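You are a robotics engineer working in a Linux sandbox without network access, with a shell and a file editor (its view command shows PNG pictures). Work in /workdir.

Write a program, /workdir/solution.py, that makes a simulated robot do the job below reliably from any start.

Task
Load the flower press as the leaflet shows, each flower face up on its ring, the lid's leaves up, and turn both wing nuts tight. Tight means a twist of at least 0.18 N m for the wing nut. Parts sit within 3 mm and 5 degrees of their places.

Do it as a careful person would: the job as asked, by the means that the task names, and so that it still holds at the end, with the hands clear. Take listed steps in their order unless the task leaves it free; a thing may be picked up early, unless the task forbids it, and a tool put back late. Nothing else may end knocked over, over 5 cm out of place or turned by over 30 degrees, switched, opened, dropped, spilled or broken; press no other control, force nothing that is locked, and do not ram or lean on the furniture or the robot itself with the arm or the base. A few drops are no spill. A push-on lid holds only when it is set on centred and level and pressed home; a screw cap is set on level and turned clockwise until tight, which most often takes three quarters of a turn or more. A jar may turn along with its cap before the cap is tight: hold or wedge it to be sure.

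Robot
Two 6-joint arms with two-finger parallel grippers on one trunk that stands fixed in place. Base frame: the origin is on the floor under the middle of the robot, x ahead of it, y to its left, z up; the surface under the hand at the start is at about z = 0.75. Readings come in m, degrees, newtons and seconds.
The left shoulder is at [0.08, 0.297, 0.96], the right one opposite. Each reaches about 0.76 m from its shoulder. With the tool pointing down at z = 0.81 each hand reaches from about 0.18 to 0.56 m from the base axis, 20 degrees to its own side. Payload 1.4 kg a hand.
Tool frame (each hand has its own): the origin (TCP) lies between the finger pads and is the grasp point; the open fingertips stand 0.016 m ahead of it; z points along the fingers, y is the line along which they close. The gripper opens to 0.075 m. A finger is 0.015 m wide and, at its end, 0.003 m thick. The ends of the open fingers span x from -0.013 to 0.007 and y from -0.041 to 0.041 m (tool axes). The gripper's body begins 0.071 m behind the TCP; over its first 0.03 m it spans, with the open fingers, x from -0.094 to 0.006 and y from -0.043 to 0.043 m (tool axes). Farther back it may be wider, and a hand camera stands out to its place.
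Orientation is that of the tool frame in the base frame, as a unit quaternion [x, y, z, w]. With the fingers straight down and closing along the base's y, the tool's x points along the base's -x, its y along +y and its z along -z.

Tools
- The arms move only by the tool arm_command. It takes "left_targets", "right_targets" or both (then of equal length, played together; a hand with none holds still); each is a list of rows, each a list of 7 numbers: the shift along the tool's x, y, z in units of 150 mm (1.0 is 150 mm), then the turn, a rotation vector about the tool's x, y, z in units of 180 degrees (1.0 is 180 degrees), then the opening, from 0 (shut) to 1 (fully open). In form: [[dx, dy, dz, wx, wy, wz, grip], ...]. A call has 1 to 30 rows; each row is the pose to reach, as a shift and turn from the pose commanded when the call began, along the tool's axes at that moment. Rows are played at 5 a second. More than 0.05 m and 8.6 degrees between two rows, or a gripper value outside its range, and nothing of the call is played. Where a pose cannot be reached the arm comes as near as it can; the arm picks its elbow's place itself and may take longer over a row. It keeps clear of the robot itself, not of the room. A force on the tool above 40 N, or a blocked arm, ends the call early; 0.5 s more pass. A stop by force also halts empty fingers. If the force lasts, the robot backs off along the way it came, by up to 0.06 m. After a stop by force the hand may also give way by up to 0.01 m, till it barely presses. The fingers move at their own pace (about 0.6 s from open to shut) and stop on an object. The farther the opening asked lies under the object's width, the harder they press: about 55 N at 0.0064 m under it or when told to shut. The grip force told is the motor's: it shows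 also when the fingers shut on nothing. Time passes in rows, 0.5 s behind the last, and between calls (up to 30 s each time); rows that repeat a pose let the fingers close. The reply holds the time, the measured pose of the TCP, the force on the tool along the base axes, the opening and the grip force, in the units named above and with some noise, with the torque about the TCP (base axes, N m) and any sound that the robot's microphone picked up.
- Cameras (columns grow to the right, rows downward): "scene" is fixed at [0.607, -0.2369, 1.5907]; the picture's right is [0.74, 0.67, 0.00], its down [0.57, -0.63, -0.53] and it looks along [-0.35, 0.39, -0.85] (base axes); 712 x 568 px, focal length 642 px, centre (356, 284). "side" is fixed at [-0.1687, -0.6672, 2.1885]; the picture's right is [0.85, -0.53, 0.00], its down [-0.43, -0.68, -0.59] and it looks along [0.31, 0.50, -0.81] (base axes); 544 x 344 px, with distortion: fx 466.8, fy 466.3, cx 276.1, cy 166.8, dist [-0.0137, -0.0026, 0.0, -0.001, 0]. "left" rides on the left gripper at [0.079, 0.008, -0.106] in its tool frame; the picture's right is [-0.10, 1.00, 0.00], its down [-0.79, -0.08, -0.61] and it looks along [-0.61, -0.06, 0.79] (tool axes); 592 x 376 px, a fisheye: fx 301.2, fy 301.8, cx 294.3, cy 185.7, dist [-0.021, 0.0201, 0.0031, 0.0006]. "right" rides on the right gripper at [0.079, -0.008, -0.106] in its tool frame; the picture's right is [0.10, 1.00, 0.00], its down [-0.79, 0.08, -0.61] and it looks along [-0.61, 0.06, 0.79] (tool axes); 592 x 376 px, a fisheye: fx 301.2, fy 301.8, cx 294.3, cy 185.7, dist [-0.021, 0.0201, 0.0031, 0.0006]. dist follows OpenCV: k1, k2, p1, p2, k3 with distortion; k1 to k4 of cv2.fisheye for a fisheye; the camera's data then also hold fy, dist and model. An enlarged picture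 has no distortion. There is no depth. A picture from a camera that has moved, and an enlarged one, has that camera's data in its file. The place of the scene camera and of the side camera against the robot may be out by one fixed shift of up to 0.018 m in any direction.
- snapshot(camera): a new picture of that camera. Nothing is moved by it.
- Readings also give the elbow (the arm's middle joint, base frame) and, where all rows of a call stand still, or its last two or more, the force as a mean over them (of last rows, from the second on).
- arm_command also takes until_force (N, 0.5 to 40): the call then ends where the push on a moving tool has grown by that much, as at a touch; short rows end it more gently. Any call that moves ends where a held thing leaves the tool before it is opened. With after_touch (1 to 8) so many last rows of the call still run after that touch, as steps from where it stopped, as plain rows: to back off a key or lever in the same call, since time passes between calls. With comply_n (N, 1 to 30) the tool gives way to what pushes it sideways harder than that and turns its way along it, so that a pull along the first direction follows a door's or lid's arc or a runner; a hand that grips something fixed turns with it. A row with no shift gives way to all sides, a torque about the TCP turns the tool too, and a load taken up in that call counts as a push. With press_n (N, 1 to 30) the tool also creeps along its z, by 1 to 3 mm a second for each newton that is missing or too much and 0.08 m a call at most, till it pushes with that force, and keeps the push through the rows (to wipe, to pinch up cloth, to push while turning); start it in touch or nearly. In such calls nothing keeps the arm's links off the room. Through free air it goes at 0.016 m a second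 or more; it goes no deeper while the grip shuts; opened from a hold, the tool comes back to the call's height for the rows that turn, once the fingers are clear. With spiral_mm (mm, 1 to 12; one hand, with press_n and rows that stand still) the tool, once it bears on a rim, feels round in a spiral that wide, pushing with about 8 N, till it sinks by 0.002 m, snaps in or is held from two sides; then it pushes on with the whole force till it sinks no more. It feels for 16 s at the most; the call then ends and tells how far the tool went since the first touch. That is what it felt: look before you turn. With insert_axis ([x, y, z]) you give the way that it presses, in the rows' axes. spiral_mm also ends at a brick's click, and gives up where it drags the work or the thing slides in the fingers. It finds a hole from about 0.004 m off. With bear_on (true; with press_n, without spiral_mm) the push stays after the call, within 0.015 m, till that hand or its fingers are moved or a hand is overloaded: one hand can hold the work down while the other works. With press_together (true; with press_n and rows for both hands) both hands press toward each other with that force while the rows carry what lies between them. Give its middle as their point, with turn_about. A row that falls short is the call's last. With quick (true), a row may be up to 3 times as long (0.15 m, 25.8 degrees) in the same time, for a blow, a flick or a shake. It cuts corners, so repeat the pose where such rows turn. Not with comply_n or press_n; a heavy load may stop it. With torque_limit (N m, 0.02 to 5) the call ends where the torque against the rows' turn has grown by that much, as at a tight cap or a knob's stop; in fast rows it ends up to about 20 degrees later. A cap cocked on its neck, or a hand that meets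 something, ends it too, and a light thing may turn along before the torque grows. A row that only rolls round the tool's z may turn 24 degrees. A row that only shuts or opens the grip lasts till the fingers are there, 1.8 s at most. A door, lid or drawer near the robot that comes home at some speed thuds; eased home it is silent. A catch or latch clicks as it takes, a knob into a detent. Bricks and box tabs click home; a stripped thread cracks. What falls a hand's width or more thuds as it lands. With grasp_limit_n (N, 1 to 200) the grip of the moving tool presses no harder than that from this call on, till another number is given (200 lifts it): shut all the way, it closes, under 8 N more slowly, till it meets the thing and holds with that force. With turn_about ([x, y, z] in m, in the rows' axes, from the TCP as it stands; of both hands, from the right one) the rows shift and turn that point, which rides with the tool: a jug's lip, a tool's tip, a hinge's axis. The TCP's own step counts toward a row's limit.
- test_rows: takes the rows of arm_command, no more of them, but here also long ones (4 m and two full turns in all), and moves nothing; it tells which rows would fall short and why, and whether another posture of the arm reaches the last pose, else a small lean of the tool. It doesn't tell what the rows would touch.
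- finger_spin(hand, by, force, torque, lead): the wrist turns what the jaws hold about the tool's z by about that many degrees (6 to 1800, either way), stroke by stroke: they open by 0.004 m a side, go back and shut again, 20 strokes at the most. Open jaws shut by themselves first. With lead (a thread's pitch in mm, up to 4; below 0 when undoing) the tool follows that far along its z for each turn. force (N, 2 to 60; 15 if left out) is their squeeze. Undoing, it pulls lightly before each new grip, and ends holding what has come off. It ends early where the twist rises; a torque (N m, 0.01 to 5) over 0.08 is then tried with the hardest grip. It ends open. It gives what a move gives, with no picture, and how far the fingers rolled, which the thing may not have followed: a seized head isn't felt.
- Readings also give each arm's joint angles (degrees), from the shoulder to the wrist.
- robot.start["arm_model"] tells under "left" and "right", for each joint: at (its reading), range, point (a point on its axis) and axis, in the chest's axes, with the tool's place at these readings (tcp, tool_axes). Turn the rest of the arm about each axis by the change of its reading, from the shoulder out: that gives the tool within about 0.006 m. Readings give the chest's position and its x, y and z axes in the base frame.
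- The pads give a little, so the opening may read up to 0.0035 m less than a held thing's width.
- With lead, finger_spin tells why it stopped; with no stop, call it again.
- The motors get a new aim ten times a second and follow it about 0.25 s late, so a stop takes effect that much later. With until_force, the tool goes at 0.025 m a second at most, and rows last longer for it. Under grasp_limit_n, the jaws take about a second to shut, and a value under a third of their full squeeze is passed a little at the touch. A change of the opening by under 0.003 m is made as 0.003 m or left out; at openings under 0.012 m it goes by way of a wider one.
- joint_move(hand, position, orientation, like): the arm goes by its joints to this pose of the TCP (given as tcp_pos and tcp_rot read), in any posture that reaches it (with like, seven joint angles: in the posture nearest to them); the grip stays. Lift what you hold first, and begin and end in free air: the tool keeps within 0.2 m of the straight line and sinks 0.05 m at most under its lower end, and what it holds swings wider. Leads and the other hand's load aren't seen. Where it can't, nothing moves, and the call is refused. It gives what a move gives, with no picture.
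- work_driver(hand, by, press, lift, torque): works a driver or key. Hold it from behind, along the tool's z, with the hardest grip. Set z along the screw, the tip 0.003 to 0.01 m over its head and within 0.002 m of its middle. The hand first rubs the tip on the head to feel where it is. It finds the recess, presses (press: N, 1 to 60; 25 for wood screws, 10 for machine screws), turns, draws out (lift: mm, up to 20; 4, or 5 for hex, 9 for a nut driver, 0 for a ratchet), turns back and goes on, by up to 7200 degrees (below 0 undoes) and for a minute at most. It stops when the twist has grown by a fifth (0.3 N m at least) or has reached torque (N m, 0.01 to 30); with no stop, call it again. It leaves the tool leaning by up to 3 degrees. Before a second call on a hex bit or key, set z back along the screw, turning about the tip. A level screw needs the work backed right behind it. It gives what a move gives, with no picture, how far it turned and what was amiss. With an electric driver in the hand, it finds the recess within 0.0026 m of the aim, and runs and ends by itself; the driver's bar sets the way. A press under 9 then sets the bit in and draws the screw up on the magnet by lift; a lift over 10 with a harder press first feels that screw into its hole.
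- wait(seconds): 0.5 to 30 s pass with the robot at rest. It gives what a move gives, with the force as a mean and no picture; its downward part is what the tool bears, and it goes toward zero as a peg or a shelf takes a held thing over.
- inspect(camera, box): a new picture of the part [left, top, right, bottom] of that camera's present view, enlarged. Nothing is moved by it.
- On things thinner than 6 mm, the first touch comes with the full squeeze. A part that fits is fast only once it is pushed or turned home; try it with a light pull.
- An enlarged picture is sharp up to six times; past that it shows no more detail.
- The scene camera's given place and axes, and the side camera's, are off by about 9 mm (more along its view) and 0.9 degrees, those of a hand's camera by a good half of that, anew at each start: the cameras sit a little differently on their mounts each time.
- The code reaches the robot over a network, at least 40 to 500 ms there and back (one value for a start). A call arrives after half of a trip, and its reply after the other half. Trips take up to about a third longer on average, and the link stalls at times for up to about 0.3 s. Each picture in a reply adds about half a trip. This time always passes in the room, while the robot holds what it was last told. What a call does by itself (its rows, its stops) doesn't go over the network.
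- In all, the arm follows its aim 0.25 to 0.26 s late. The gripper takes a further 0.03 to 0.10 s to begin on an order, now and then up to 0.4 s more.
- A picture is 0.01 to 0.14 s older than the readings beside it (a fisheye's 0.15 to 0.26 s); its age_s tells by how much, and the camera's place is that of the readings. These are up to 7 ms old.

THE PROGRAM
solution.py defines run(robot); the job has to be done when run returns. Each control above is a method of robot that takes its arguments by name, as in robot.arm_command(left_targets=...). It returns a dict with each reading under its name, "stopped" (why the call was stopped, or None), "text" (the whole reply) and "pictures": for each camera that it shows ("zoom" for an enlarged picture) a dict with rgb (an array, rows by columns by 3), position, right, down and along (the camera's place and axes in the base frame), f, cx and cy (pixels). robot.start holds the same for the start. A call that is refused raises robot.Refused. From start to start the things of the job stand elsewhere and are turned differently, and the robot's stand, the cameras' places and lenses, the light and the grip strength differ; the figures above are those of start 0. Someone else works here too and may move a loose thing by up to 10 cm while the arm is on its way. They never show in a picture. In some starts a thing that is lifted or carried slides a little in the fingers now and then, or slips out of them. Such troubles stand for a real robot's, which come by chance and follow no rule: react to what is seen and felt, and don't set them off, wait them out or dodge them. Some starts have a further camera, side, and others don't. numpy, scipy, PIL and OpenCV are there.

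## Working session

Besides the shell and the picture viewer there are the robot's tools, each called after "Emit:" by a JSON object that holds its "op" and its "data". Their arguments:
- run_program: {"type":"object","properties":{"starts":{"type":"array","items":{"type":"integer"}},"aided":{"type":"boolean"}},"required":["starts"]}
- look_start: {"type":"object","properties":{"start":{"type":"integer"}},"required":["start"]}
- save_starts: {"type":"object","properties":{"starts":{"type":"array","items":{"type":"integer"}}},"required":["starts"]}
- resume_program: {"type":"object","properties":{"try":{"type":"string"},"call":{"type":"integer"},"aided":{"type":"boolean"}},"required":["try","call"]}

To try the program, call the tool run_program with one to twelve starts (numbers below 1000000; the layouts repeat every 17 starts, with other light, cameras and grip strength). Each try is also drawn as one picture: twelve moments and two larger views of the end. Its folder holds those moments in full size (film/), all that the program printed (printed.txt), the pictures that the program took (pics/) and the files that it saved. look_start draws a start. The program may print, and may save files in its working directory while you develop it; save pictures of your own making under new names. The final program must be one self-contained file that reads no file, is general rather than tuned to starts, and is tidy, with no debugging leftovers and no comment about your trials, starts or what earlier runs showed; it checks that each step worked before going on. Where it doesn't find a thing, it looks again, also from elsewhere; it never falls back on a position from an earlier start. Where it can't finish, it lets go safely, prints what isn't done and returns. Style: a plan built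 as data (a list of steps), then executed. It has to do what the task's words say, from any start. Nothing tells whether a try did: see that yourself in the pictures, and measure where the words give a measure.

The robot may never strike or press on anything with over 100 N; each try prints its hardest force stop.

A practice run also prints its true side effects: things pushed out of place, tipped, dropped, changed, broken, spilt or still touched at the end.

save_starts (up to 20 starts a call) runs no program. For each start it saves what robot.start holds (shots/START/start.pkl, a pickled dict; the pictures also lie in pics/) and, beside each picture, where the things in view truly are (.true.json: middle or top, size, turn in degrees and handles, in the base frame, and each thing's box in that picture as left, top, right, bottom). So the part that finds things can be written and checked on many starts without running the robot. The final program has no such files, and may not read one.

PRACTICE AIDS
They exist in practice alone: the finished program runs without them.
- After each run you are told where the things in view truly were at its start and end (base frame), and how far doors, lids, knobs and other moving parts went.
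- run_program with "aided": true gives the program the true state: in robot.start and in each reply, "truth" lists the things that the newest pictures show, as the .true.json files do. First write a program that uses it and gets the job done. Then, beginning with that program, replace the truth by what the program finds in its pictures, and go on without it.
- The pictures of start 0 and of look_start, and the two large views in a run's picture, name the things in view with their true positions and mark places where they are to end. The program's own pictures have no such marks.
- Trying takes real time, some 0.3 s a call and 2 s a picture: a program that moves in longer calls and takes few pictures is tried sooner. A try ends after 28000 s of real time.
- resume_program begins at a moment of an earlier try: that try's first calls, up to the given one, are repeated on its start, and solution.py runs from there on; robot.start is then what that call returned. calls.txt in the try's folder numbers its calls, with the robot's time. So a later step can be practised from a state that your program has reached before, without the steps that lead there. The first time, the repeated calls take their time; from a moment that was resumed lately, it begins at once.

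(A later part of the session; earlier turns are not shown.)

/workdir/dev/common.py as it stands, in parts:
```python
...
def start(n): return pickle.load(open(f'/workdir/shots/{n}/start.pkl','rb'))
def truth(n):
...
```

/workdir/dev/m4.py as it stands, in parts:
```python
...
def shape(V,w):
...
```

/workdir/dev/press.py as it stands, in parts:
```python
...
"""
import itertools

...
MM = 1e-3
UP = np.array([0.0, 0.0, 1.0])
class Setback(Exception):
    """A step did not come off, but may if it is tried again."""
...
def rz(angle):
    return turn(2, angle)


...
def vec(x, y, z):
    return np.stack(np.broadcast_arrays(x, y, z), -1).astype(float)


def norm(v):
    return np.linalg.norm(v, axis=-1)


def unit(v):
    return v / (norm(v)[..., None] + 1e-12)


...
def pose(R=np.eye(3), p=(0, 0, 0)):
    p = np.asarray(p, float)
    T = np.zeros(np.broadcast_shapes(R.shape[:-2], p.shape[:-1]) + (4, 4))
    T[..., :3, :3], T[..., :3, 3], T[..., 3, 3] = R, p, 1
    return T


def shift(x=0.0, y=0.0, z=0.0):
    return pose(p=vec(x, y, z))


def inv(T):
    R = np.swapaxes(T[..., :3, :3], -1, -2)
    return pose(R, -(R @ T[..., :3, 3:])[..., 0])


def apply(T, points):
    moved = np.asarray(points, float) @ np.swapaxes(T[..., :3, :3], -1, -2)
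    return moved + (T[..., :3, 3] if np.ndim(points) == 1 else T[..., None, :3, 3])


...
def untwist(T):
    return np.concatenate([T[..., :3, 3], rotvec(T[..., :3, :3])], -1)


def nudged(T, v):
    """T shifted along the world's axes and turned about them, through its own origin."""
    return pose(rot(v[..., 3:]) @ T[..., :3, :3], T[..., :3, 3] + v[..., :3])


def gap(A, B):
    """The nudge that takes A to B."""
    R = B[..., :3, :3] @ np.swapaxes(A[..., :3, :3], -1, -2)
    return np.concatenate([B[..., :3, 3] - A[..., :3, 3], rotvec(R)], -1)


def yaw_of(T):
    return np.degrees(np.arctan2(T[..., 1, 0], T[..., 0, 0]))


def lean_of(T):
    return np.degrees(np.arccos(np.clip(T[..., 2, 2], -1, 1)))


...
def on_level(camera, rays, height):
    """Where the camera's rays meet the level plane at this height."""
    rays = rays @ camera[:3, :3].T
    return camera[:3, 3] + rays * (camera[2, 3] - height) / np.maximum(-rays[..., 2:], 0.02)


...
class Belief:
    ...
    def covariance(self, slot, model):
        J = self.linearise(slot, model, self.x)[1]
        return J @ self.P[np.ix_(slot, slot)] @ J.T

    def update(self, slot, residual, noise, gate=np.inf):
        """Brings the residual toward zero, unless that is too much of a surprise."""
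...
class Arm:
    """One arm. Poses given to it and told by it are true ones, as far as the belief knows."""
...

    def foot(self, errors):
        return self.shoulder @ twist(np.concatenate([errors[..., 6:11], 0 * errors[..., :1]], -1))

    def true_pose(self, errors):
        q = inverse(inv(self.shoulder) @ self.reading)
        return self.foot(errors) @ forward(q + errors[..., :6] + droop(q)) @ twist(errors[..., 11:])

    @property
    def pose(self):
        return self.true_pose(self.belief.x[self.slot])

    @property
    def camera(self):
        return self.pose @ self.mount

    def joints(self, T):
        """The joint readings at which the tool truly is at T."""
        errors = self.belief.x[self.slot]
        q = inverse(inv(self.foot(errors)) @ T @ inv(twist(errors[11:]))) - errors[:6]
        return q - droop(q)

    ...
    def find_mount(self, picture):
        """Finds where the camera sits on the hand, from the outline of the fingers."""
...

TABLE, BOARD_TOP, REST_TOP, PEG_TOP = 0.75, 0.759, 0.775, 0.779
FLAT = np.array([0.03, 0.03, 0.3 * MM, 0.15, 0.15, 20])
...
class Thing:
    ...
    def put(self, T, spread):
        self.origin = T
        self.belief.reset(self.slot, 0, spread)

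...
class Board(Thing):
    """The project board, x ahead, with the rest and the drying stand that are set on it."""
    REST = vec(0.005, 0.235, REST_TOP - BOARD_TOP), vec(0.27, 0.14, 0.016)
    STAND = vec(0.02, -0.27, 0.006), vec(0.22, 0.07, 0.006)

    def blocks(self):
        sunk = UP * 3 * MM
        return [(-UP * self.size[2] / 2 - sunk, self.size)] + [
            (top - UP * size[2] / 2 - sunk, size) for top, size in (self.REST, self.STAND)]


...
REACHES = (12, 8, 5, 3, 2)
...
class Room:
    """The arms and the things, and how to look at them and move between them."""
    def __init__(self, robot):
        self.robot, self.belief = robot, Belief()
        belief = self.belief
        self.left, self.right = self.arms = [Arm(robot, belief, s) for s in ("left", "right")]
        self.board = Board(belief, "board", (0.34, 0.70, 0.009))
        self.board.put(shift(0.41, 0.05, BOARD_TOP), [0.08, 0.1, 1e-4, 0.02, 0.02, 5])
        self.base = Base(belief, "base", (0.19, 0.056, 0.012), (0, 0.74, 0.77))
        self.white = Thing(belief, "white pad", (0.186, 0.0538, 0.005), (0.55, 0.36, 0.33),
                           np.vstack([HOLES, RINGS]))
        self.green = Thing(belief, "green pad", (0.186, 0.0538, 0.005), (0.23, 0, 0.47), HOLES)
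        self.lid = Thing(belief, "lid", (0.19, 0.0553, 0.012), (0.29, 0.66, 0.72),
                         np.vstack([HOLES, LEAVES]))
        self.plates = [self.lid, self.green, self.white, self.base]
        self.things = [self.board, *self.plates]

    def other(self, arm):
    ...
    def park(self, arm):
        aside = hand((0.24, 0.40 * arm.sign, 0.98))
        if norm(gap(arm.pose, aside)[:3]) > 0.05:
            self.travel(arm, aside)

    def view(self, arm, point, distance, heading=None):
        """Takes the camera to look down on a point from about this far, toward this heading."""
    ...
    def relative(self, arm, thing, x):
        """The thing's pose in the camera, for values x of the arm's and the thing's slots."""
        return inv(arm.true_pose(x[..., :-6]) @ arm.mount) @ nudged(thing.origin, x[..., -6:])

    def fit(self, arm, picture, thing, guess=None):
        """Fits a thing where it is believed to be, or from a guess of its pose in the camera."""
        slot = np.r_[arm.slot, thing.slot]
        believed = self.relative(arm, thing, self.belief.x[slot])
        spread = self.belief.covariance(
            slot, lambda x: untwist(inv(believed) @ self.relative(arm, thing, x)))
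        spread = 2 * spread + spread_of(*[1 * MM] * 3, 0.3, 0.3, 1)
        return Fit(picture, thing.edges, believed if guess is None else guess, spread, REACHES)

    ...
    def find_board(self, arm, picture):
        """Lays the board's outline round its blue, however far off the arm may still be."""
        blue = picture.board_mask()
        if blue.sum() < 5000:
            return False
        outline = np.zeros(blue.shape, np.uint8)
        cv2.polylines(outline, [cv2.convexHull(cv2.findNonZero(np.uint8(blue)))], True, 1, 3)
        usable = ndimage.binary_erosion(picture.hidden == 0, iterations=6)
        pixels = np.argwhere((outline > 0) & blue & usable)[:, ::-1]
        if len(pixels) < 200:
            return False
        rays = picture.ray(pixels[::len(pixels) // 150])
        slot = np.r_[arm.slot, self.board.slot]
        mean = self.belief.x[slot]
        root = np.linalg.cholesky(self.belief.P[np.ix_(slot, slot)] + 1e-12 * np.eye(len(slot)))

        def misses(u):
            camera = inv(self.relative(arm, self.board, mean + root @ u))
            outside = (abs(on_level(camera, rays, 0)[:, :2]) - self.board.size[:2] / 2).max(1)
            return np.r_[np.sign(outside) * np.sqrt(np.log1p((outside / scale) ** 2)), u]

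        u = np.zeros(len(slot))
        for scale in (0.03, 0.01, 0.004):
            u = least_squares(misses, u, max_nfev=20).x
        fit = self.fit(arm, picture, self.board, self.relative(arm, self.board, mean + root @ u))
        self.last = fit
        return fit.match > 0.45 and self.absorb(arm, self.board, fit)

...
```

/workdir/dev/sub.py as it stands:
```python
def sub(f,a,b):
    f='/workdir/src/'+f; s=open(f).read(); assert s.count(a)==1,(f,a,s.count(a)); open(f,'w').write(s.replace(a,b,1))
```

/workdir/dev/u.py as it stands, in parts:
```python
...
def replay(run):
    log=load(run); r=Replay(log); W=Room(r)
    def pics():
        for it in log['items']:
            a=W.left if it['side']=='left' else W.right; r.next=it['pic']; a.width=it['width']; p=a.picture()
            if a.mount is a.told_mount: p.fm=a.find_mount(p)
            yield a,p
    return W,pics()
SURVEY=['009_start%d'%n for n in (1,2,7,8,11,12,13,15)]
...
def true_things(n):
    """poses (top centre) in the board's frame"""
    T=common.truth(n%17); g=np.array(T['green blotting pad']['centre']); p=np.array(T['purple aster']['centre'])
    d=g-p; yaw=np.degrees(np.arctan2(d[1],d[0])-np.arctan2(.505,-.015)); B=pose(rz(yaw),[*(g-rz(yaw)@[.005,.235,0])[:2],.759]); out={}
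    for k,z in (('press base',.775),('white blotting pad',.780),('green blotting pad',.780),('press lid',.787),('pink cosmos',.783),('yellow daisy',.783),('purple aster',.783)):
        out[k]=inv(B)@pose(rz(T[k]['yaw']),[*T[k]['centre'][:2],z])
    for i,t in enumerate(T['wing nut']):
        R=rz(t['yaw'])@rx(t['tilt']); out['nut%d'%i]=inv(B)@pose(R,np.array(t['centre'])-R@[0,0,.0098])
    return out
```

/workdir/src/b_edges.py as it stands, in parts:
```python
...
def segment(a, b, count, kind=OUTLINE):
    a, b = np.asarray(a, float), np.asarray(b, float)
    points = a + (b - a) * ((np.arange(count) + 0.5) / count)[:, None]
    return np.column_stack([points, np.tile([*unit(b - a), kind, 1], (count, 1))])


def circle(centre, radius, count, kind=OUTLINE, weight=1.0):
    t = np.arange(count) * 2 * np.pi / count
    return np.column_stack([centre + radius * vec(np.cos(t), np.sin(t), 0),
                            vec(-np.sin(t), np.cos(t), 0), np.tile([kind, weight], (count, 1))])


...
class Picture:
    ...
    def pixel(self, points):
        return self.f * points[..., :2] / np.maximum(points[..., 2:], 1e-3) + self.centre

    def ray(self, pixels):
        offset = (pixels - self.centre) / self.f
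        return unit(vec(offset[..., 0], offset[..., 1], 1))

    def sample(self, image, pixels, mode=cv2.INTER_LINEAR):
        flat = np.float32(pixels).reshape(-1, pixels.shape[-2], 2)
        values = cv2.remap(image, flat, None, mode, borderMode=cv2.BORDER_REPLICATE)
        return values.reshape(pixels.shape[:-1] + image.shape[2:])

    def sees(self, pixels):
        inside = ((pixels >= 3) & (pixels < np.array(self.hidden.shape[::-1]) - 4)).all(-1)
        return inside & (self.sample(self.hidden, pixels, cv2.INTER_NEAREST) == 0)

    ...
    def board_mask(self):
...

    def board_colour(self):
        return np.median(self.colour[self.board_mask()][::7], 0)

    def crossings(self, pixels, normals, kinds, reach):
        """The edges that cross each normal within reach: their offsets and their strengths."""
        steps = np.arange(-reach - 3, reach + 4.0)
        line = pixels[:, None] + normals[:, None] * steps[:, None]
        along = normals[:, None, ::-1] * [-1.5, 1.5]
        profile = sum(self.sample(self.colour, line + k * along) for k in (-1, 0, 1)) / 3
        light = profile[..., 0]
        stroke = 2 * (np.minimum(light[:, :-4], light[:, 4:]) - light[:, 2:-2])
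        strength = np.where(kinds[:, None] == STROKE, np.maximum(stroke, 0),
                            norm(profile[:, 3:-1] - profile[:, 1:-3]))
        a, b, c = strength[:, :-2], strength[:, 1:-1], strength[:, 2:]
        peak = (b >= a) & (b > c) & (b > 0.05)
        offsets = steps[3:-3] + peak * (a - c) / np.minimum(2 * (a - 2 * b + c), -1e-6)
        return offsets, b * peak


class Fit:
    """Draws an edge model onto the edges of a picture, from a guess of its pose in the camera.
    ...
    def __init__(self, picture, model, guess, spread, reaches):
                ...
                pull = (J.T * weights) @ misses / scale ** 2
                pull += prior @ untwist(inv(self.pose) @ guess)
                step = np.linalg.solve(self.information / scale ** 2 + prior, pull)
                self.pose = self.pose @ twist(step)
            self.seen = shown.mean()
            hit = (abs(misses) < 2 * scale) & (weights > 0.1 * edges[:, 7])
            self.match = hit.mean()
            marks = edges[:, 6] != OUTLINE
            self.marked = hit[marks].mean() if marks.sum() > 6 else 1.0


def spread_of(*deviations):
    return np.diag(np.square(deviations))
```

View /workdir/v/a.png

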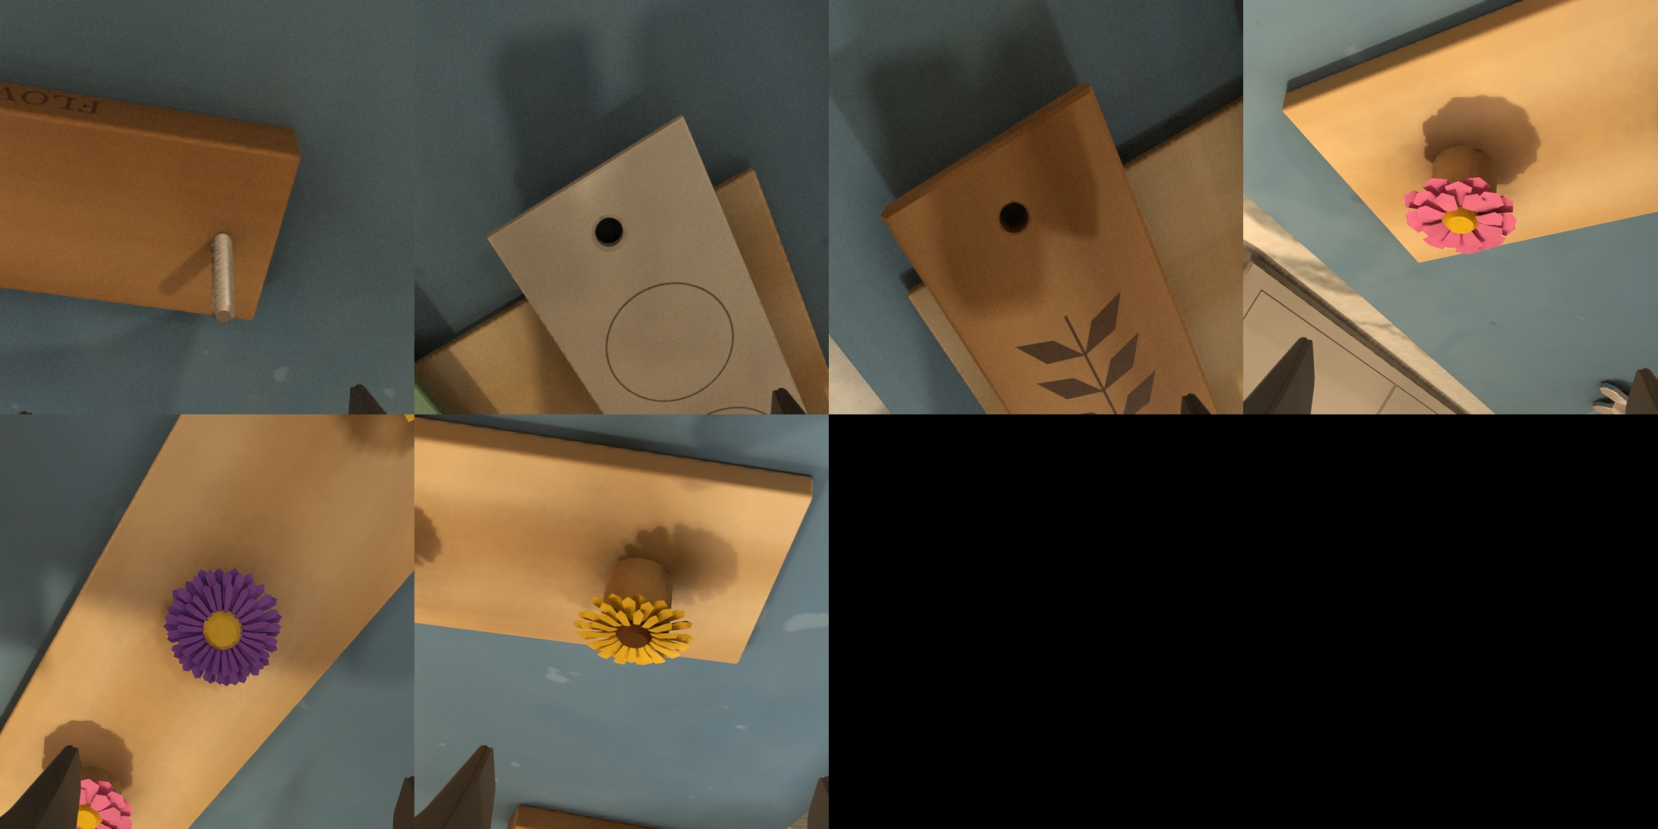

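```bash
cd /workdir/src; cat >> d_things.py <<'E'
class Flower(Thing):
    def __init__(self, belief, name, colour):
        super().__init__(belief, name, (0.03, 0.03, 0.004), colour)


class Nut(Thing):
    """A wing nut. Its frame lies in the middle of its underside, with x along its wings."""
    FOOT, CROWN, BOSS, BORE, HALF_WING = MM * np.array([7, 5.55, 9, 3.5, 1.3])
    WING = MM * np.array([[6, 2.1], [10.8, 4], [16.7, 11.8], [16.5, 16.6], [13.2, 19],
                          [8.8, 16.7], [5, 9.1]])
    TIPS = 14 * MM
    MIDDLE = vec(0, 0, 9.8 * MM)

    def __init__(self, belief, name):
        super().__init__(belief, name, (0.0334, 0.014, 0.019))
        around = np.arange(24) * np.pi / 12
        self.taper = (self.FOOT - self.CROWN) / self.BOSS
        cone = np.column_stack([vec(np.cos(around), np.sin(around), self.taper),
                                np.full(24, self.FOOT)])
        self.solids = [np.vstack([cone, [[0, 0, -1, 0], [0, 0, 1, self.BOSS]]])]
        rims = [circle(0 * UP, self.FOOT, 24), circle(self.BOSS * UP, self.CROWN, 18),
                circle(0 * UP, self.BORE, 10), circle(self.BOSS * UP, self.BORE, 10)]
        outward = unit((np.roll(self.WING, -1, 0) - self.WING)[:, ::-1] * [1, -1])
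        for side in (-1, 1):
            sides = np.column_stack([vec(side * outward[:, 0], 0, outward[:, 1]),
                                     (outward * self.WING).sum(1)])
            self.solids.append(np.vstack([sides, [[0, y, 0, self.HALF_WING] for y in (-1, 1)]]))
            for y in (-self.HALF_WING, self.HALF_WING):
                line = vec(side * self.WING[:, 0], y, self.WING[:, 1])
                rims += [segment(*piece) for piece in zip(line, line[1:], (3, 6, 3, 3, 3, 5))]
        self.rims = np.vstack(rims)

    def edges(self, eye):
        edges = [self.rims]
        cosine = (self.FOOT - self.taper * eye[2]) / (norm(eye[:2]) + 1e-9)
        if abs(cosine) < 1:
            for angle in np.arctan2(eye[1], eye[0]) + np.arccos(cosine) * np.array([-1, 1]):
                out = vec(np.cos(angle), np.sin(angle), 0)
                edges.append(segment(out * self.FOOT, out * self.CROWN + self.BOSS * UP, 5))
        edges = np.vstack(edges)
        for solid in self.solids:
            at_eye = solid[:, :3] @ eye - solid[:, 3] + 0.15 * MM
            at_edge = edges[:, :3] @ solid[:, :3].T - solid[:, 3] + 0.15 * MM
            crossing = at_eye / (at_eye - at_edge + 1e-12)
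            enters = np.where((at_eye > 0) & (at_edge <= 0), crossing, 0).max(1)
            leaves = np.where((at_eye <= 0) & (at_edge > 0), crossing, 1).min(1)
            edges = edges[(enters >= leaves) | ((at_eye > 0) & (at_edge > 0)).any(1)]
        return edges

    def blocks(self):
        return [(self.MIDDLE, vec(0.0334, 0.004, 0.017)), (UP * 0.0045, vec(0.012, 0.012, 0.009))]


E
cat > g_sight.py <<'E'
    def relative(self, arm, thing, x):
        """The thing's pose in the camera, for values x of the arm's and the thing's slots."""
        return inv(arm.true_pose(x[..., :-6]) @ arm.mount) @ nudged(thing.origin, x[..., -6:])

    def doubt(self, arm, thing):
        """The covariance of the thing's pose against this arm's camera, in the thing's frame."""
        slot = np.r_[arm.slot, thing.slot]
        believed = self.relative(arm, thing, self.belief.x[slot])
        return self.belief.covariance(
            slot, lambda x: untwist(inv(believed) @ self.relative(arm, thing, x)))

    def fit(self, arm, picture, thing, guess=None):
        """Fits a thing where it is believed to be, or from a guess of its pose in the camera."""
        guess = inv(arm.camera) @ thing.pose if guess is None else guess
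        spread = 2 * self.doubt(arm, thing) + spread_of(*[1 * MM] * 3, 0.3, 0.3, 1)
        return Fit(picture, thing.edges, guess, spread, REACHES)

    def absorb(self, arm, thing, fit, gate=40):
        noise = np.linalg.inv(fit.information / 1.5 ** 2 + spread_of(*[1] * 3, *[1e-3] * 3))
        noise += spread_of(*[0.2 * MM] * 3, *[0.1] * 3)
        return self.belief.update(
            np.r_[arm.slot, thing.slot],
            lambda x: untwist(inv(fit.pose) @ self.relative(arm, thing, x)), noise, gate)

    def board_guess(self, arm, picture):
        """Lays the board's outline round its blue, however far off the arm may still be."""
        blue = picture.board_mask()
        if not blue.any():
            return None
        outline = np.zeros(blue.shape, np.uint8)
        cv2.polylines(outline, [cv2.convexHull(cv2.findNonZero(np.uint8(blue)))], True, 1, 3)
        usable = ndimage.binary_erosion(picture.hidden == 0, iterations=6)
        pixels = np.argwhere((outline > 0) & blue & usable)[:, ::-1]
        if len(pixels) < 200:
            return None
        rays = picture.ray(pixels[::len(pixels) // 150])
        slot = np.r_[arm.slot, self.board.slot]
        mean = self.belief.x[slot]
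        root = np.linalg.cholesky(self.belief.P[np.ix_(slot, slot)] + 1e-12 * np.eye(len(slot)))

        def misses(u, scale):
            camera = inv(self.relative(arm, self.board, mean + root @ u))
            outside = (abs(on_level(camera, rays, 0)[:, :2]) - self.board.size[:2] / 2).max(1)
            return np.r_[np.sign(outside) * np.sqrt(np.log1p((outside / scale) ** 2)), u]

        u = np.zeros(len(slot))
        for scale in (0.03, 0.01, 0.004):
            u = least_squares(misses, u, max_nfev=20, args=[scale]).x
        return self.relative(arm, self.board, mean + root @ u)

    def oriented(self, arm):
        """Whether this arm knows where the board is."""
        return np.diag(self.doubt(arm, self.board))[:3].max() < 0.006 ** 2

    def see_board(self, arm, picture):
        guess = None if self.oriented(arm) else self.board_guess(arm, picture)
        if guess is not None or self.oriented(arm):
            fit = self.fit(arm, picture, self.board, guess)
            if fit.match > 0.5 and fit.seen > 0.15:
                self.absorb(arm, self.board, fit)

    def level(self, height):
        return self.board.pose @ shift(z=height - BOARD_TOP)

    def floor_under(self, point):
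        """The height of what a loose thing at this point would lie on."""
        local = apply(inv(self.board.pose), point)[:2]
        for (top, size), height in ((Board.REST, REST_TOP), (Board.STAND, STAND_TOP),
                                    ((0 * UP, self.board.size), BOARD_TOP)):
            if (abs(local - top[:2]) < size[:2] / 2).all():
                return height
        return TABLE

    def plate_guesses(self, arm, picture, plate):
        """Level poses at which a patch of the plate's colour has the plate's size and shape."""
        cell, level = 3 * MM, self.level(BOARD_TOP + 0.018)
        places, colours, covered = picture.flattened(inv(arm.camera) @ level, 0.25, 0.45, cell)
        like = np.exp(-0.5 * norm((colours - plate.colour) / [0.35, 0.11, 0.11]) ** 2) * covered
        offsets = cell * vec(*np.mgrid[-36:37, -36:37], 0)
        found = []
        for yaw in range(-90, 90, 5):
            outside = (abs(offsets @ rz(yaw)) - plate.size / 2)[..., :2].max(-1)
            inside, border = outside < -cell, (outside > cell) & (outside < 4 * cell)
            score = cv2.filter2D(like, -1, inside / inside.sum() - border / border.sum(),
                                 borderType=cv2.BORDER_CONSTANT)
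            peaks = (score > 0.2) & (score == ndimage.maximum_filter(score, 15))
            found += [(value, place, yaw) for value, place in zip(score[peaks], places[peaks])]
        guesses = []
        for _, place, yaw in sorted(found, key=lambda item: -item[0]):
            T = level @ pose(rz(yaw), place)
            if all(norm(gap(T, other)[:3]) > 0.03 for other in guesses):
                T[2, 3] = self.floor_under(T[:3, 3]) + plate.height
                guesses.append(T)
        return guesses[:3]

    def see_plate(self, arm, picture, plate):
        """Confirms a plate where it is believed to be, and learns from it."""
        fit = self.fit(arm, picture, plate)
        self.last = fit
        return fit.good and self.absorb(arm, plate, fit)

    def spot_plate(self, arm, picture, plate):
        """Looks for a plate anywhere in the picture."""
        for guess in self.plate_guesses(arm, picture, plate):
            if all(norm(gap(guess, other.pose)[:2]) > 0.02
                   for other in self.plates if other.known and other is not plate):
                plate.put(guess, FLAT)
                if self.see_plate(arm, picture, plate):
                    return True
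        plate.origin = None
        return False

    def spot_flower(self, arm, picture, flower):
        """Looks for a flower anywhere in the picture."""
        to_camera = inv(arm.camera)
        level = self.level(PEG_TOP)
        place = picture.rosette(to_camera @ level, flower.colour, 0.25, 0.45, 2 * MM)
        flower.origin = None
        if place is not None:
            point = apply(level, place)
            floor = self.floor_under(point)
            on_peg = floor == STAND_TOP and norm(place[:2] - Board.PEGS[:, :2]).min() < 0.012
            height = (PEG_TOP if on_peg else floor) + flower.height
            flower.put(pose(p=on_level(arm.camera, apply(to_camera, point), height)), FLAT)
            if not self.see_flower(arm, picture, flower):
                flower.origin = None
        return flower.known

    def see_flower(self, arm, picture, flower):
        """Confirms a flower within 0.012 m of where it is believed to be."""
        face = inv(arm.camera) @ flower.pose @ shift(z=-PETALS)
        place = picture.rosette(face, flower.colour, 0.034, 0.034, 0.4 * MM)
        if place is None or norm(place) > 0.012:
            return False
        seen = unit(apply(face, place))

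        def miss(x):
            return unit(apply(self.relative(arm, flower, x), -PETALS * UP))[..., :2] - seen[:2]

        flower.put(flower.pose, FLAT)
        return self.belief.update(np.r_[arm.slot, flower.slot], miss, spread_of(0.002, 0.002))

    def scan(self, arm):
        """Takes a wide picture, and learns from all that lies open in it."""
        picture = arm.picture()
        if arm.mount is arm.told_mount:
            arm.find_mount(picture)
        self.see_board(arm, picture)
        if self.oriented(arm):
            for plate in self.plates:
                (self.see_plate if plate.known else self.spot_plate)(arm, picture, plate)
            for flower in self.flowers:
                if not flower.known:
                    self.spot_flower(arm, picture, flower)
        return picture

    def survey(self, arm):
        """Finds the board from its end on this arm's side, then looks along it."""
        self.park(self.other(arm))
        for across, along, heading in ((0, 0.28, -75), (0, 0.36, -75), (0, 0.22, -40),
                                       (-0.05, 0.3, 0), (0, 0.42, -90)):
            self.view(arm, apply(self.board.pose, (across, along * arm.sign, 0)), 0.34,
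                      heading * arm.sign)
            self.scan(arm)
            if self.oriented(arm):
                break
        else:
            raise Setback(f"the {arm.side} hand does not find the board")
        for along, heading in ((0.22, 15), (0.03, -70)):
            self.view(arm, apply(self.board.pose, (0, along * arm.sign, 0)), 0.3, heading * arm.sign)
            self.scan(arm)

E
cd ../dev; python3 - <<'E'
from sub import sub
sub('d_things.py','TABLE, BOARD_TOP, REST_TOP, PEG_TOP = 0.75, 0.759, 0.775, 0.779','TABLE, BOARD_TOP, STAND_TOP, REST_TOP, PEG_TOP = 0.75, 0.759, 0.765, 0.775, 0.779\nPETALS = 1.5 * MM')
sub('d_things.py','''vec(0.22, 0.07, 0.006)
''','''vec(0.22, 0.07, 0.006)
    PEGS = vec([-0.055, 0.02, 0.095], -0.27, PEG_TOP - BOARD_TOP)
''')
sub('d_things.py','''for top, size in (self.REST, self.STAND)]''','''for top, size in (self.REST, self.STAND)] + [
            (top - UP * 0.012, vec(0.016, 0.016, 0.014)) for top in self.PEGS]''')
sub('f_room.py','''        self.things = [self.board, *self.plates]
''','''        self.flowers = [Flower(belief, "pink flower", (0.3, 1.23, -0.21)),
                        Flower(belief, "yellow flower", (-0.05, 0.64, 1.97)),
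                        Flower(belief, "purple flower", (-0.06, 0.96, -0.82))]
        self.nuts = [Nut(belief, "first wing nut"), Nut(belief, "second wing nut")]
        self.things = [self.board, *self.plates, *self.flowers, *self.nuts]
''')
sub('b_edges.py','''    def crossings(''','''    def flattened(self, plane, half_x, half_y, cell):
        """The picture laid on a plane: places in it, colours against the board's, and cover."""
        places = vec(*np.meshgrid(np.arange(-half_x, half_x, cell),
                                  np.arange(-half_y, half_y, cell), indexing="ij"), 0)
        points = apply(plane, places)
        pixels = self.pixel(points)
        colours = self.sample(self.colour, pixels) - self.board_colour
        return places, colours, self.sees(pixels) & (points[..., 2] > 0.02)

    def rosette(self, plane, colour, half_x, half_y, cell):
        """The place on a plane of a ring of petals of this colour, if there is one."""
        places, colours, covered = self.flattened(plane, half_x, half_y, cell)
        petal = covered * (norm((colours - colour)[..., 1:] / [0.45, 0.55]) < 1)
        size = int(0.021 / cell)
        radius = cell * np.hypot(*np.mgrid[-size:size + 1, -size:size + 1])

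        def share(inner, outer):
            ring = np.float32((radius >= inner) & (radius < outer))
            count, cover = (cv2.filter2D(np.float32(image), -1, ring, borderType=0)
                            for image in (petal, covered))
            return count / np.maximum(cover, 0.4 * ring.sum())

        score = share(0.005, 0.0145) - share(0.0145, 0.02) - 0.3 * share(0, 0.0045)
        if score.max() < 0.35:
            return None
        peak = places[np.unravel_index(score.argmax(), score.shape)]
        return places[(score > score.max() - 0.03) & (norm(places - peak) < 0.004)].mean(0)

    def crossings(''')
sub('b_edges.py','''    def board_colour(self):''','''    @functools.cached_property
    def board_colour(self):''')
sub('a_geometry.py','import itertools','import functools\nimport itertools')
sub('b_edges.py','''def spread_of(''','''    @property
    def good(self):
        return self.match > 0.62 and self.marked > 0.45 and self.seen > 0.5


def spread_of(''')
sub('b_edges.py','''else 1.0


''','''else 1.0

''')
E
cat > hook.py <<'E'
"""development logging: keeps every picture with the camera as then believed"""
import press,pickle,sys
from press import *
np.set_printoptions(suppress=True,linewidth=200,precision=2)
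ITEMS=[]; ROOM=[None]
_pic=Arm.picture
def picture(s,*a,**k):
    rb=s.robot; got={}
    class Tap:
        def inspect(_,**kw): got['r']=rb.inspect(**kw); return got['r']
    s.robot=Tap()
    try: p=_pic(s,*a,**k)
    finally: s.robot=rb
    d=dict(got['r']['pictures']['zoom']); W=ROOM[0]
    p.index=len(ITEMS)
    ITEMS.append(dict(side=s.side,pic=d,width=s.width,camera=s.camera,mount=s.mount,tag=sys._getframe(1).f_code.co_name,held=s.held and (s.held.name,s.hold),
        things={t.name:t.pose for t in W.things if t.known},truth=got['r'].get('truth')))
    return p
Arm.picture=picture
_init=Room.__init__
def init(s,robot): ROOM[0]=s; _init(s,robot)
Room.__init__=init
def save(robot): pickle.dump(dict(start={k:v for k,v in robot.start.items() if k!='pictures'},items=ITEMS),open('log.pkl','wb'))
def fmt(T): return '%s yaw %.1f lean %.1f'%(np.round(T[:3,3]*1000,1),yaw_of(T),lean_of(T))
E
cat > e6.py <<'E'
from hook import *
import u
def run(robot):
    W=Room(robot)
    try:
        for a in W.arms: W.survey(a)
        print([t.name for t in W.things if not t.known])
        for n in range(17):
            T=u.common.truth(n)
            if all(t['centre']==T[t['name']]['centre'] for t in robot.start['truth'] if t['name'] in('press base','yellow daisy')): break
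        TT=u.true_things(n)
        for k in ('nut0','nut1'):
            p=apply(W.board.pose@TT[k],Nut.MIDDLE); a=W.left if p[1]>0 else W.right; W.park(W.other(a))
            W.view(a,p,.19); a.picture(p,.04)
            W.view(a,p,.16,20*a.sign); a.picture(p,.03)
        a=W.left if W.base.pose[1,3]>0 else W.right; W.park(W.other(a))
        for h in (-70,0,70): W.view(a,W.base.pose[:3,3],.2,h); W.scan(a)
    finally: save(robot)
E
../build.sh; cd ..; ./mk.sh e6; cd dev; cat > t3.py <<'E'
from u import *
import time
for run in SURVEY:
    W,P=replay(run); TT=true_things(int(run.split('start')[1])); out=[]
    for k,(a,p) in enumerate(P):
        t=time.time(); a.picture=lambda:p; W.scan(a); del a.picture; out.append('%d%s'%(W.oriented(a),''.join(t.name[0] for t in W.things[1:] if t.known)))
    print(run,out,round(time.time()-t,2))
    print('    ',[(gap(TT[n],inv(W.board.pose)@th.pose)[:3]*1e3).round(1).tolist() if th.known else None for th,n in zip(W.flowers,['pink cosmos','yellow daisy','purple aster'])])
E
python3 t3.py
```

```text
009_start1 ['1gwb', '1gwbp', '1gwbp', '0gwbp', '1gwbp', '1gwbpy'] 1.23
     [[-3.7, 3.7, 0.0], [-0.9, 1.3, 0.0], None]
009_start2 ['0', '0', '1g', '1gbpyp', '1gbpyp', '1gbpyp'] 2.13
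     [[-0.1, 0.1, 0.0], [-0.4, -0.2, 0.0], [-0.6, 0.4, 0.0]]
009_start7 ['1gw', '1gwbpyp', '1lgwbpyp', '0lgwbpyp', '1lgwbpyp', '1lgwbpyp'] 0.06
     [[-0.2, 0.2, 0.0], [-0.8, 2.2, 0.0], [-0.9, 1.2, 0.0]]
009_start8 ['0', '1yp', '1gwbyp', '1gwbpyp', '1gwbpyp', '1gwbpyp'] 0.9
     [[0.7, 0.9, -0.0], [-1.0, 1.7, -0.0], [-1.0, 0.9, -0.0]]
009_start11 ['1lgw', '1lgwb', '1lgwb', '0lgwb', '1lgwb', '1lgwbpyp'] 1.02
     [[0.1, 0.3, 0.0], [-0.3, 0.9, 0.0], [-0.4, 1.1, 0.0]]
009_start12 ['0', '0', '1g', '1gpyp', '1lgwbpyp', '1lgwbpyp'] 0.06
     [[0.1, 0.8, 0.0], [0.1, -0.4, 0.0], [-0.1, 0.8, 0.0]]
009_start13 ['1lgwb', '1lgwb', '1lgwb', '0lgwb', '1lgwb', '1lgwbyp'] 0.9
     [None, [-0.5, 0.3, 0.0], [-0.6, 0.2, 0.0]]
009_start15 ['0', '1byp', '1gbyp', '1gbpyp', '1gbpyp', '1gbpyp'] 1.67
     [[0.4, 0.6, -0.0], [0.5, 1.2, -0.0], [0.3, 0.9, -0.0]]
```

Emit:
{"op": "run_program", "data": {"starts": [19,24,25,27,28,29,30,32], "aided": true}}

```text
start 19: the program ran to its end; ended at 49 s after 29 calls; force stops 0; side effects: none; picture: runs/010_start19/film.png
truly, at the start (base frame, m): press base middle [0.508, 0.015, 0.784], turned -180.0 degrees; white blotting pad middle [0.318, 0.328, 0.777], turned -89.0 degrees; green blotting pad middle [0.413, 0.33, 0.777], turned -89.0 degrees; press lid middle [0.508, 0.332, 0.781], turned -89.0 degrees; pink cosmos middle [0.513, -0.173, 0.781], turned -89.0 degrees; yellow daisy middle [0.363, -0.176, 0.781], turned -89.0 degrees; purple aster middle [0.438, -0.175, 0.781], turned -89.0 degrees; wing nut middle [0.596, 0.199, 0.755], turned 88.0 degrees; wing nut middle [0.432, 0.104, 0.764], turned 165.0 degrees; drying stand middle [0.438, -0.175, 0.769], turned -89.0 degrees; slatted rest middle [0.413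, 0.33, 0.767], turned -89.0 degrees; blue project board middle [0.412, 0.095, 0.754], turned -89.0 degrees; statice sprig middle [0.541, 0.549, 0.793], turned 180.0 degrees; small cotton boll middle [0.537, 0.559, 0.788], turned 180.0 degrees; seed head middle [0.556, 0.546, 0.794], turned 180.0 degrees; bunny tail middle [0.554, 0.573, 0.799], turned 180.0 degrees
truly, at the end (base frame, m): press base middle [0.508, 0.015, 0.784], turned -180.0 degrees; white blotting pad middle [0.318, 0.328, 0.777], turned -89.0 degrees; green blotting pad middle [0.413, 0.33, 0.777], turned -89.0 degrees; press lid middle [0.508, 0.332, 0.781], turned -89.0 degrees; pink cosmos middle [0.513, -0.173, 0.781], turned -89.0 degrees; yellow daisy middle [0.363, -0.176, 0.781], turned -89.0 degrees; purple aster middle [0.438, -0.175, 0.781], turned -89.0 degrees; wing nut middle [0.596, 0.199, 0.755], turned 88.0 degrees; wing nut middle [0.432, 0.104, 0.764], turned 165.0 degrees; blue project board middle [0.412, 0.095, 0.754], turned -89.0 degrees; flower press leaflet middle [0.715, 0.05, 0.883], turned -90.0 degrees; drying stand middle [0.438, -0.175, 0.769], turned -89.0 degrees; slatted rest middle [0.413, 0.33, 0.767], turned -89.0 degrees; label sheet middle [0.712, 0.463, 0.758], turned 179.0 degrees
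['first wing nut', 'second wing nut']

start 24: the program ran to its end; ended at 48 s after 29 calls; force stops 0; side effects: none; picture: runs/010_start24/film.png
truly, at the start (base frame, m): press base middle [0.51, 0.006, 0.784], turned 166.0 degrees; white blotting pad middle [0.375, 0.275, 0.777], turned -90.0 degrees; green blotting pad middle [0.47, 0.275, 0.777], turned -90.0 degrees; press lid middle [0.565, 0.275, 0.781], turned -90.0 degrees; pink cosmos middle [0.56, -0.23, 0.781], turned -90.0 degrees; yellow daisy middle [0.41, -0.23, 0.781], turned -90.0 degrees; purple aster middle [0.485, -0.23, 0.781], turned -90.0 degrees; wing nut middle [0.635, 0.135, 0.762], turned 125.0 degrees; wing nut middle [0.408, 0.149, 0.764], turned -145.0 degrees; blue project board middle [0.465, 0.04, 0.754], turned -90.0 degrees; slatted rest middle [0.47, 0.275, 0.767], turned -90.0 degrees; drying stand middle [0.485, -0.23, 0.769], turned -90.0 degrees
truly, at the end (base frame, m): press base middle [0.51, 0.006, 0.784], turned 166.0 degrees; white blotting pad middle [0.375, 0.275, 0.777], turned -90.0 degrees; green blotting pad middle [0.47, 0.275, 0.777], turned -90.0 degrees; press lid middle [0.565, 0.275, 0.781], turned -90.0 degrees; pink cosmos middle [0.56, -0.23, 0.781], turned -90.0 degrees; yellow daisy middle [0.41, -0.23, 0.781], turned -90.0 degrees; purple aster middle [0.485, -0.23, 0.781], turned -90.0 degrees; wing nut middle [0.635, 0.135, 0.762], turned 125.0 degrees; wing nut middle [0.408, 0.149, 0.764], turned -145.0 degrees; blue project board middle [0.465, 0.04, 0.754], turned -90.0 degrees; slatted rest middle [0.47, 0.275, 0.767], turned -90.0 degrees; flower press leaflet middle [0.765, 0.0, 0.883], turned -90.0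 degrees; drying stand middle [0.485, -0.23, 0.769], turned -90.0 degrees; label sheet middle [0.762, 0.413, 0.758], turned 179.0 degrees; seed head middle [0.606, 0.496, 0.794], turned 180.0 degrees; statice sprig middle [0.591, 0.499, 0.793], turned 180.0 degrees
['first wing nut', 'second wing nut']

start 25: the program ran to its end; ended at 57 s after 29 calls; force stops 0; side effects: none; picture: runs/010_start25/film.png
truly, at the start (base frame, m): press base middle [0.501, 0.034, 0.784], turned 73.0 degrees; white blotting pad middle [0.387, 0.344, 0.777], turned -92.0 degrees; green blotting pad middle [0.482, 0.341, 0.777], turned -92.0 degrees; press lid middle [0.576, 0.339, 0.781], turned -92.0 degrees; pink cosmos middle [0.558, -0.166, 0.781], turned -92.0 degrees; yellow daisy middle [0.408, -0.162, 0.781], turned -92.0 degrees; purple aster middle [0.483, -0.164, 0.781], turned -92.0 degrees; wing nut middle [0.336, -0.101, 0.764], turned 93.0 degrees; wing nut middle [0.288, 0.051, 0.758], turned -119.0 degrees; drying stand middle [0.483, -0.164, 0.769], turned -92.0 degrees; blue project board middle [0.47, 0.107, 0.754], turned -92.0 degrees; slatted rest middle [0.482, 0.341, 0.767], turned -92.0 degrees
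truly, at the end (base frame, m): press base middle [0.501, 0.034, 0.784], turned 73.0 degrees; white blotting pad middle [0.387, 0.344, 0.777], turned -92.0 degrees; green blotting pad middle [0.482, 0.341, 0.777], turned -92.0 degrees; press lid middle [0.576, 0.339, 0.781], turned -92.0 degrees; pink cosmos middle [0.558, -0.166, 0.781], turned -92.0 degrees; yellow daisy middle [0.408, -0.162, 0.781], turned -92.0 degrees; purple aster middle [0.483, -0.164, 0.781], turned -92.0 degrees; wing nut middle [0.336, -0.101, 0.764], turned 93.0 degrees; wing nut middle [0.288, 0.051, 0.758], turned -119.0 degrees; blue project board middle [0.47, 0.107, 0.754], turned -92.0 degrees; slatted rest middle [0.482, 0.341, 0.767], turned -92.0 degrees; flower press leaflet middle [0.765, 0.05, 0.883], turned -90.0 degrees; drying stand middle [0.483, -0.164, 0.769], turned -92.0 degrees; flat-back gem middle [0.589, 0.533, 0.752], turned 180.0 degrees; label sheet middle [0.762, 0.463, 0.758], turned 179.0 degrees; seed head middle [0.606, 0.546, 0.794], turned 180.0 degrees
['lid', 'first wing nut', 'second wing nut']

start 27: the program ran to its end; ended at 58 s after 29 calls; force stops 0; side effects: none; picture: runs/010_start27/film.png
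truly, at the start (base frame, m): press base middle [0.374, 0.049, 0.784], turned 106.0 degrees; white blotting pad middle [0.37, 0.299, 0.777], turned -89.0 degrees; green blotting pad middle [0.465, 0.301, 0.777], turned -89.0 degrees; press lid middle [0.56, 0.303, 0.781], turned -89.0 degrees; pink cosmos middle [0.566, -0.202, 0.781], turned -89.0 degrees; yellow daisy middle [0.416, -0.205, 0.781], turned -89.0 degrees; purple aster middle [0.491, -0.204, 0.781], turned -89.0 degrees; wing nut middle [0.567, -0.276, 0.764], turned -20.0 degrees; wing nut middle [0.341, -0.142, 0.764], turned -132.0 degrees; blue project board middle [0.465, 0.066, 0.754], turned -89.0 degrees; slatted rest middle [0.465, 0.301, 0.767], turned -89.0 degrees; drying stand middle [0.491, -0.204, 0.769], turned -89.0 degrees
truly, at the end (base frame, m): press base middle [0.374, 0.049, 0.784], turned 106.0 degrees; white blotting pad middle [0.37, 0.299, 0.777], turned -89.0 degrees; green blotting pad middle [0.465, 0.301, 0.777], turned -89.0 degrees; press lid middle [0.56, 0.303, 0.781], turned -89.0 degrees; pink cosmos middle [0.566, -0.202, 0.781], turned -89.0 degrees; yellow daisy middle [0.416, -0.205, 0.781], turned -89.0 degrees; purple aster middle [0.491, -0.204, 0.781], turned -89.0 degrees; wing nut middle [0.567, -0.276, 0.764], turned -20.0 degrees; wing nut middle [0.341, -0.142, 0.764], turned -132.0 degrees; blue project board middle [0.465, 0.066, 0.754], turned -89.0 degrees; slatted rest middle [0.465, 0.301, 0.767], turned -89.0 degrees; drying stand middle [0.491, -0.204, 0.769], turned -89.0 degrees; flower press leaflet middle [0.758, 0.061, 0.883], turned -90.0 degrees
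['first wing nut', 'second wing nut']

start 28: the program ran to its end; ended at 53 s after 31 calls; force stops 0; side effects: none; picture: runs/010_start28/film.png
truly, at the start (base frame, m): press base middle [0.365, 0.085, 0.784], turned -8.0 degrees; white blotting pad middle [0.323, 0.249, 0.777], turned -88.0 degrees; green blotting pad middle [0.418, 0.252, 0.777], turned -88.0 degrees; press lid middle [0.513, 0.255, 0.781], turned -88.0 degrees; pink cosmos middle [0.523, -0.25, 0.781], turned -88.0 degrees; yellow daisy middle [0.373, -0.255, 0.781], turned -88.0 degrees; purple aster middle [0.448, -0.253, 0.781], turned -88.0 degrees; wing nut middle [0.597, 0.043, 0.759], turned 94.0 degrees; wing nut middle [0.524, -0.182, 0.764], turned 152.0 degrees; statice sprig middle [0.541, 0.499, 0.793], turned 180.0 degrees; slatted rest middle [0.418, 0.252, 0.767], turned -88.0 degrees; small cotton boll middle [0.537, 0.509, 0.788], turned 180.0 degrees; seed head middle [0.556, 0.496, 0.794], turned 180.0 degrees; bunny tail middle [0.554, 0.523, 0.799], turned 180.0 degrees; cotton boll middle [0.548, 0.537, 0.791], turned 180.0 degrees; straw flower middle [0.57, 0.504, 0.799], turned 180.0 degrees
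truly, at the end (base frame, m): press base middle [0.365, 0.085, 0.784], turned -8.0 degrees; white blotting pad middle [0.323, 0.249, 0.777], turned -88.0 degrees; green blotting pad middle [0.418, 0.252, 0.777], turned -88.0 degrees; press lid middle [0.513, 0.255, 0.781], turned -88.0 degrees; pink cosmos middle [0.523, -0.25, 0.781], turned -88.0 degrees; yellow daisy middle [0.373, -0.255, 0.781], turned -88.0 degrees; purple aster middle [0.448, -0.253, 0.781], turned -88.0 degrees; wing nut middle [0.597, 0.043, 0.759], turned 94.0 degrees; wing nut middle [0.524, -0.182, 0.764], turned 152.0 degrees; slatted rest middle [0.418, 0.252, 0.767], turned -88.0 degrees; blue project board middle [0.42, 0.017, 0.754], turned -88.0 degrees; drying stand middle [0.448, -0.253, 0.769], turned -88.0 degrees; flower press leaflet middle [0.715, 0.0, 0.883], turned -90.0 degrees; statice sprig middle [0.541, 0.499, 0.793], turned 180.0 degrees; seed head middle [0.556, 0.496, 0.794], turned 180.0 degrees; small cotton boll middle [0.537, 0.509, 0.788], turned 180.0 degrees
['first wing nut', 'second wing nut']

start 29: the program ran to its end; ended at 62 s after 31 calls; force stops 0; side effects: none; picture: runs/010_start29/film.png
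truly, at the start (base frame, m): press base middle [0.393, 0.052, 0.784], turned -2.0 degrees; white blotting pad middle [0.301, 0.309, 0.777], turned -86.0 degrees; green blotting pad middle [0.396, 0.317, 0.777], turned -86.0 degrees; press lid middle [0.49, 0.324, 0.781], turned -86.0 degrees; pink cosmos middle [0.524, -0.18, 0.781], turned -86.0 degrees; yellow daisy middle [0.374, -0.192, 0.781], turned -86.0 degrees; purple aster middle [0.449, -0.186, 0.781], turned -86.0 degrees; wing nut middle [0.234, 0.014, 0.76], turned -42.0 degrees; wing nut middle [0.595, 0.005, 0.757], turned -7.0 degrees; blue project board middle [0.408, 0.082, 0.754], turned -86.0 degrees; slatted rest middle [0.396, 0.317, 0.767], turned -86.0 degrees; drying stand middle [0.449, -0.186, 0.769], turned -86.0 degrees
truly, at the end (base frame, m): press base middle [0.393, 0.052, 0.784], turned -2.0 degrees; white blotting pad middle [0.301, 0.309, 0.777], turned -86.0 degrees; green blotting pad middle [0.396, 0.317, 0.777], turned -86.0 degrees; press lid middle [0.49, 0.324, 0.781], turned -86.0 degrees; pink cosmos middle [0.524, -0.18, 0.781], turned -86.0 degrees; yellow daisy middle [0.374, -0.192, 0.781], turned -86.0 degrees; purple aster middle [0.449, -0.186, 0.781], turned -86.0 degrees; wing nut middle [0.234, 0.014, 0.76], turned -42.0 degrees; wing nut middle [0.595, 0.005, 0.757], turned -7.0 degrees; blue project board middle [0.408, 0.082, 0.754], turned -86.0 degrees; slatted rest middle [0.396, 0.317, 0.767], turned -86.0 degrees; drying stand middle [0.449, -0.186, 0.769], turned -86.0 degrees; flower press leaflet middle [0.715, 0.0, 0.883], turned -90.0 degrees; statice sprig middle [0.541, 0.499, 0.793], turned 180.0 degrees; seed head middle [0.556, 0.496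, 0.794], turned 180.0 degrees; small cotton boll middle [0.537, 0.509, 0.788], turned 180.0 degrees
['first wing nut', 'second wing nut']

start 30: the program ran to its end; ended at 56 s after 30 calls; force stops 0; side effects: none; picture: runs/010_start30/film.png
truly, at the start (base frame, m): press base middle [0.469, -0.033, 0.784], turned 89.0 degrees; white blotting pad middle [0.324, 0.219, 0.777], turned -90.0 degrees; green blotting pad middle [0.419, 0.219, 0.777], turned -90.0 degrees; press lid middle [0.514, 0.219, 0.781], turned -90.0 degrees; pink cosmos middle [0.509, -0.286, 0.781], turned -90.0 degrees; yellow daisy middle [0.359, -0.286, 0.781], turned -90.0 degrees; purple aster middle [0.434, -0.286, 0.781], turned -90.0 degrees; wing nut middle [0.209, 0.07, 0.754], turned 60.0 degrees; wing nut middle [0.323, -0.033, 0.764], turned 86.0 degrees; blue project board middle [0.414, -0.016, 0.754], turned -90.0 degrees; slatted rest middle [0.419, 0.219, 0.767], turned -90.0 degrees; drying stand middle [0.434, -0.286, 0.769], turned -90.0 degrees
truly, at the end (base frame, m): press base middle [0.469, -0.033, 0.784], turned 89.0 degrees; white blotting pad middle [0.324, 0.219, 0.777], turned -90.0 degrees; green blotting pad middle [0.419, 0.219, 0.777], turned -90.0 degrees; press lid middle [0.514, 0.219, 0.781], turned -90.0 degrees; pink cosmos middle [0.509, -0.286, 0.781], turned -90.0 degrees; yellow daisy middle [0.359, -0.286, 0.781], turned -90.0 degrees; purple aster middle [0.434, -0.286, 0.781], turned -90.0 degrees; wing nut middle [0.209, 0.07, 0.754], turned 60.0 degrees; wing nut middle [0.323, -0.033, 0.764], turned 86.0 degrees; blue project board middle [0.414, -0.016, 0.754], turned -90.0 degrees; slatted rest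 middle [0.419, 0.219, 0.767], turned -90.0 degrees; flower press leaflet middle [0.71, -0.06, 0.883], turned -90.0 degrees; drying stand middle [0.434, -0.286, 0.769], turned -90.0 degrees; statice sprig middle [0.541, 0.449, 0.793], turned 180.0 degrees; small cotton boll middle [0.537, 0.459, 0.788], turned 180.0 degrees; seed head middle [0.556, 0.446, 0.794], turned 180.0 degrees
['first wing nut', 'second wing nut']

start 32: the program ran to its end; ended at 46 s after 29 calls; force stops 0; side effects: none; picture: runs/010_start32/film.png
truly, at the start (base frame, m): press base middle [0.547, 0.121, 0.784], turned -50.0 degrees; white blotting pad middle [0.342, 0.338, 0.777], turned -86.0 degrees; green blotting pad middle [0.437, 0.345, 0.777], turned -86.0 degrees; press lid middle [0.532, 0.352, 0.781], turned -86.0 degrees; pink cosmos middle [0.565, -0.152, 0.781], turned -86.0 degrees; yellow daisy middle [0.415, -0.163, 0.781], turned -86.0 degrees; purple aster middle [0.49, -0.157, 0.781], turned -86.0 degrees; wing nut middle [0.593, -0.239, 0.759], turned 13.0 degrees; wing nut middle [0.438, 0.079, 0.764], turned 32.0 degrees; blue project board middle [0.45, 0.11, 0.754], turned -86.0 degrees; slatted rest middle [0.437, 0.345, 0.767], turned -86.0 degrees; drying stand middle [0.49, -0.157, 0.769], turned -86.0 degrees
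truly, at the end (base frame, m): press base middle [0.547, 0.121, 0.784], turned -50.0 degrees; white blotting pad middle [0.342, 0.338, 0.777], turned -86.0 degrees; green blotting pad middle [0.437, 0.345, 0.777], turned -86.0 degrees; press lid middle [0.532, 0.352, 0.781], turned -86.0 degrees; pink cosmos middle [0.565, -0.152, 0.781], turned -86.0 degrees; yellow daisy middle [0.415, -0.163, 0.781], turned -86.0 degrees; purple aster middle [0.49, -0.157, 0.781], turned -86.0 degrees; wing nut middle [0.593, -0.239, 0.759], turned 13.0 degrees; wing nut middle [0.438, 0.079, 0.764], turned 32.0 degrees; blue project board middle [0.45, 0.11, 0.754], turned -86.0 degrees; slatted rest middle [0.437, 0.345, 0.767], turned -86.0 degrees; flower press leaflet middle [0.765, 0.05, 0.883], turned -90.0 degrees; drying stand middle [0.49, -0.157, 0.769], turned -86.0 degrees; label sheet middle [0.762, 0.463, 0.758], turned 179.0 degrees; seed head middle [0.606, 0.546, 0.794], turned 180.0 degrees; statice sprig middle [0.591, 0.549, 0.793], turned 180.0 degrees
['first wing nut', 'second wing nut']
```

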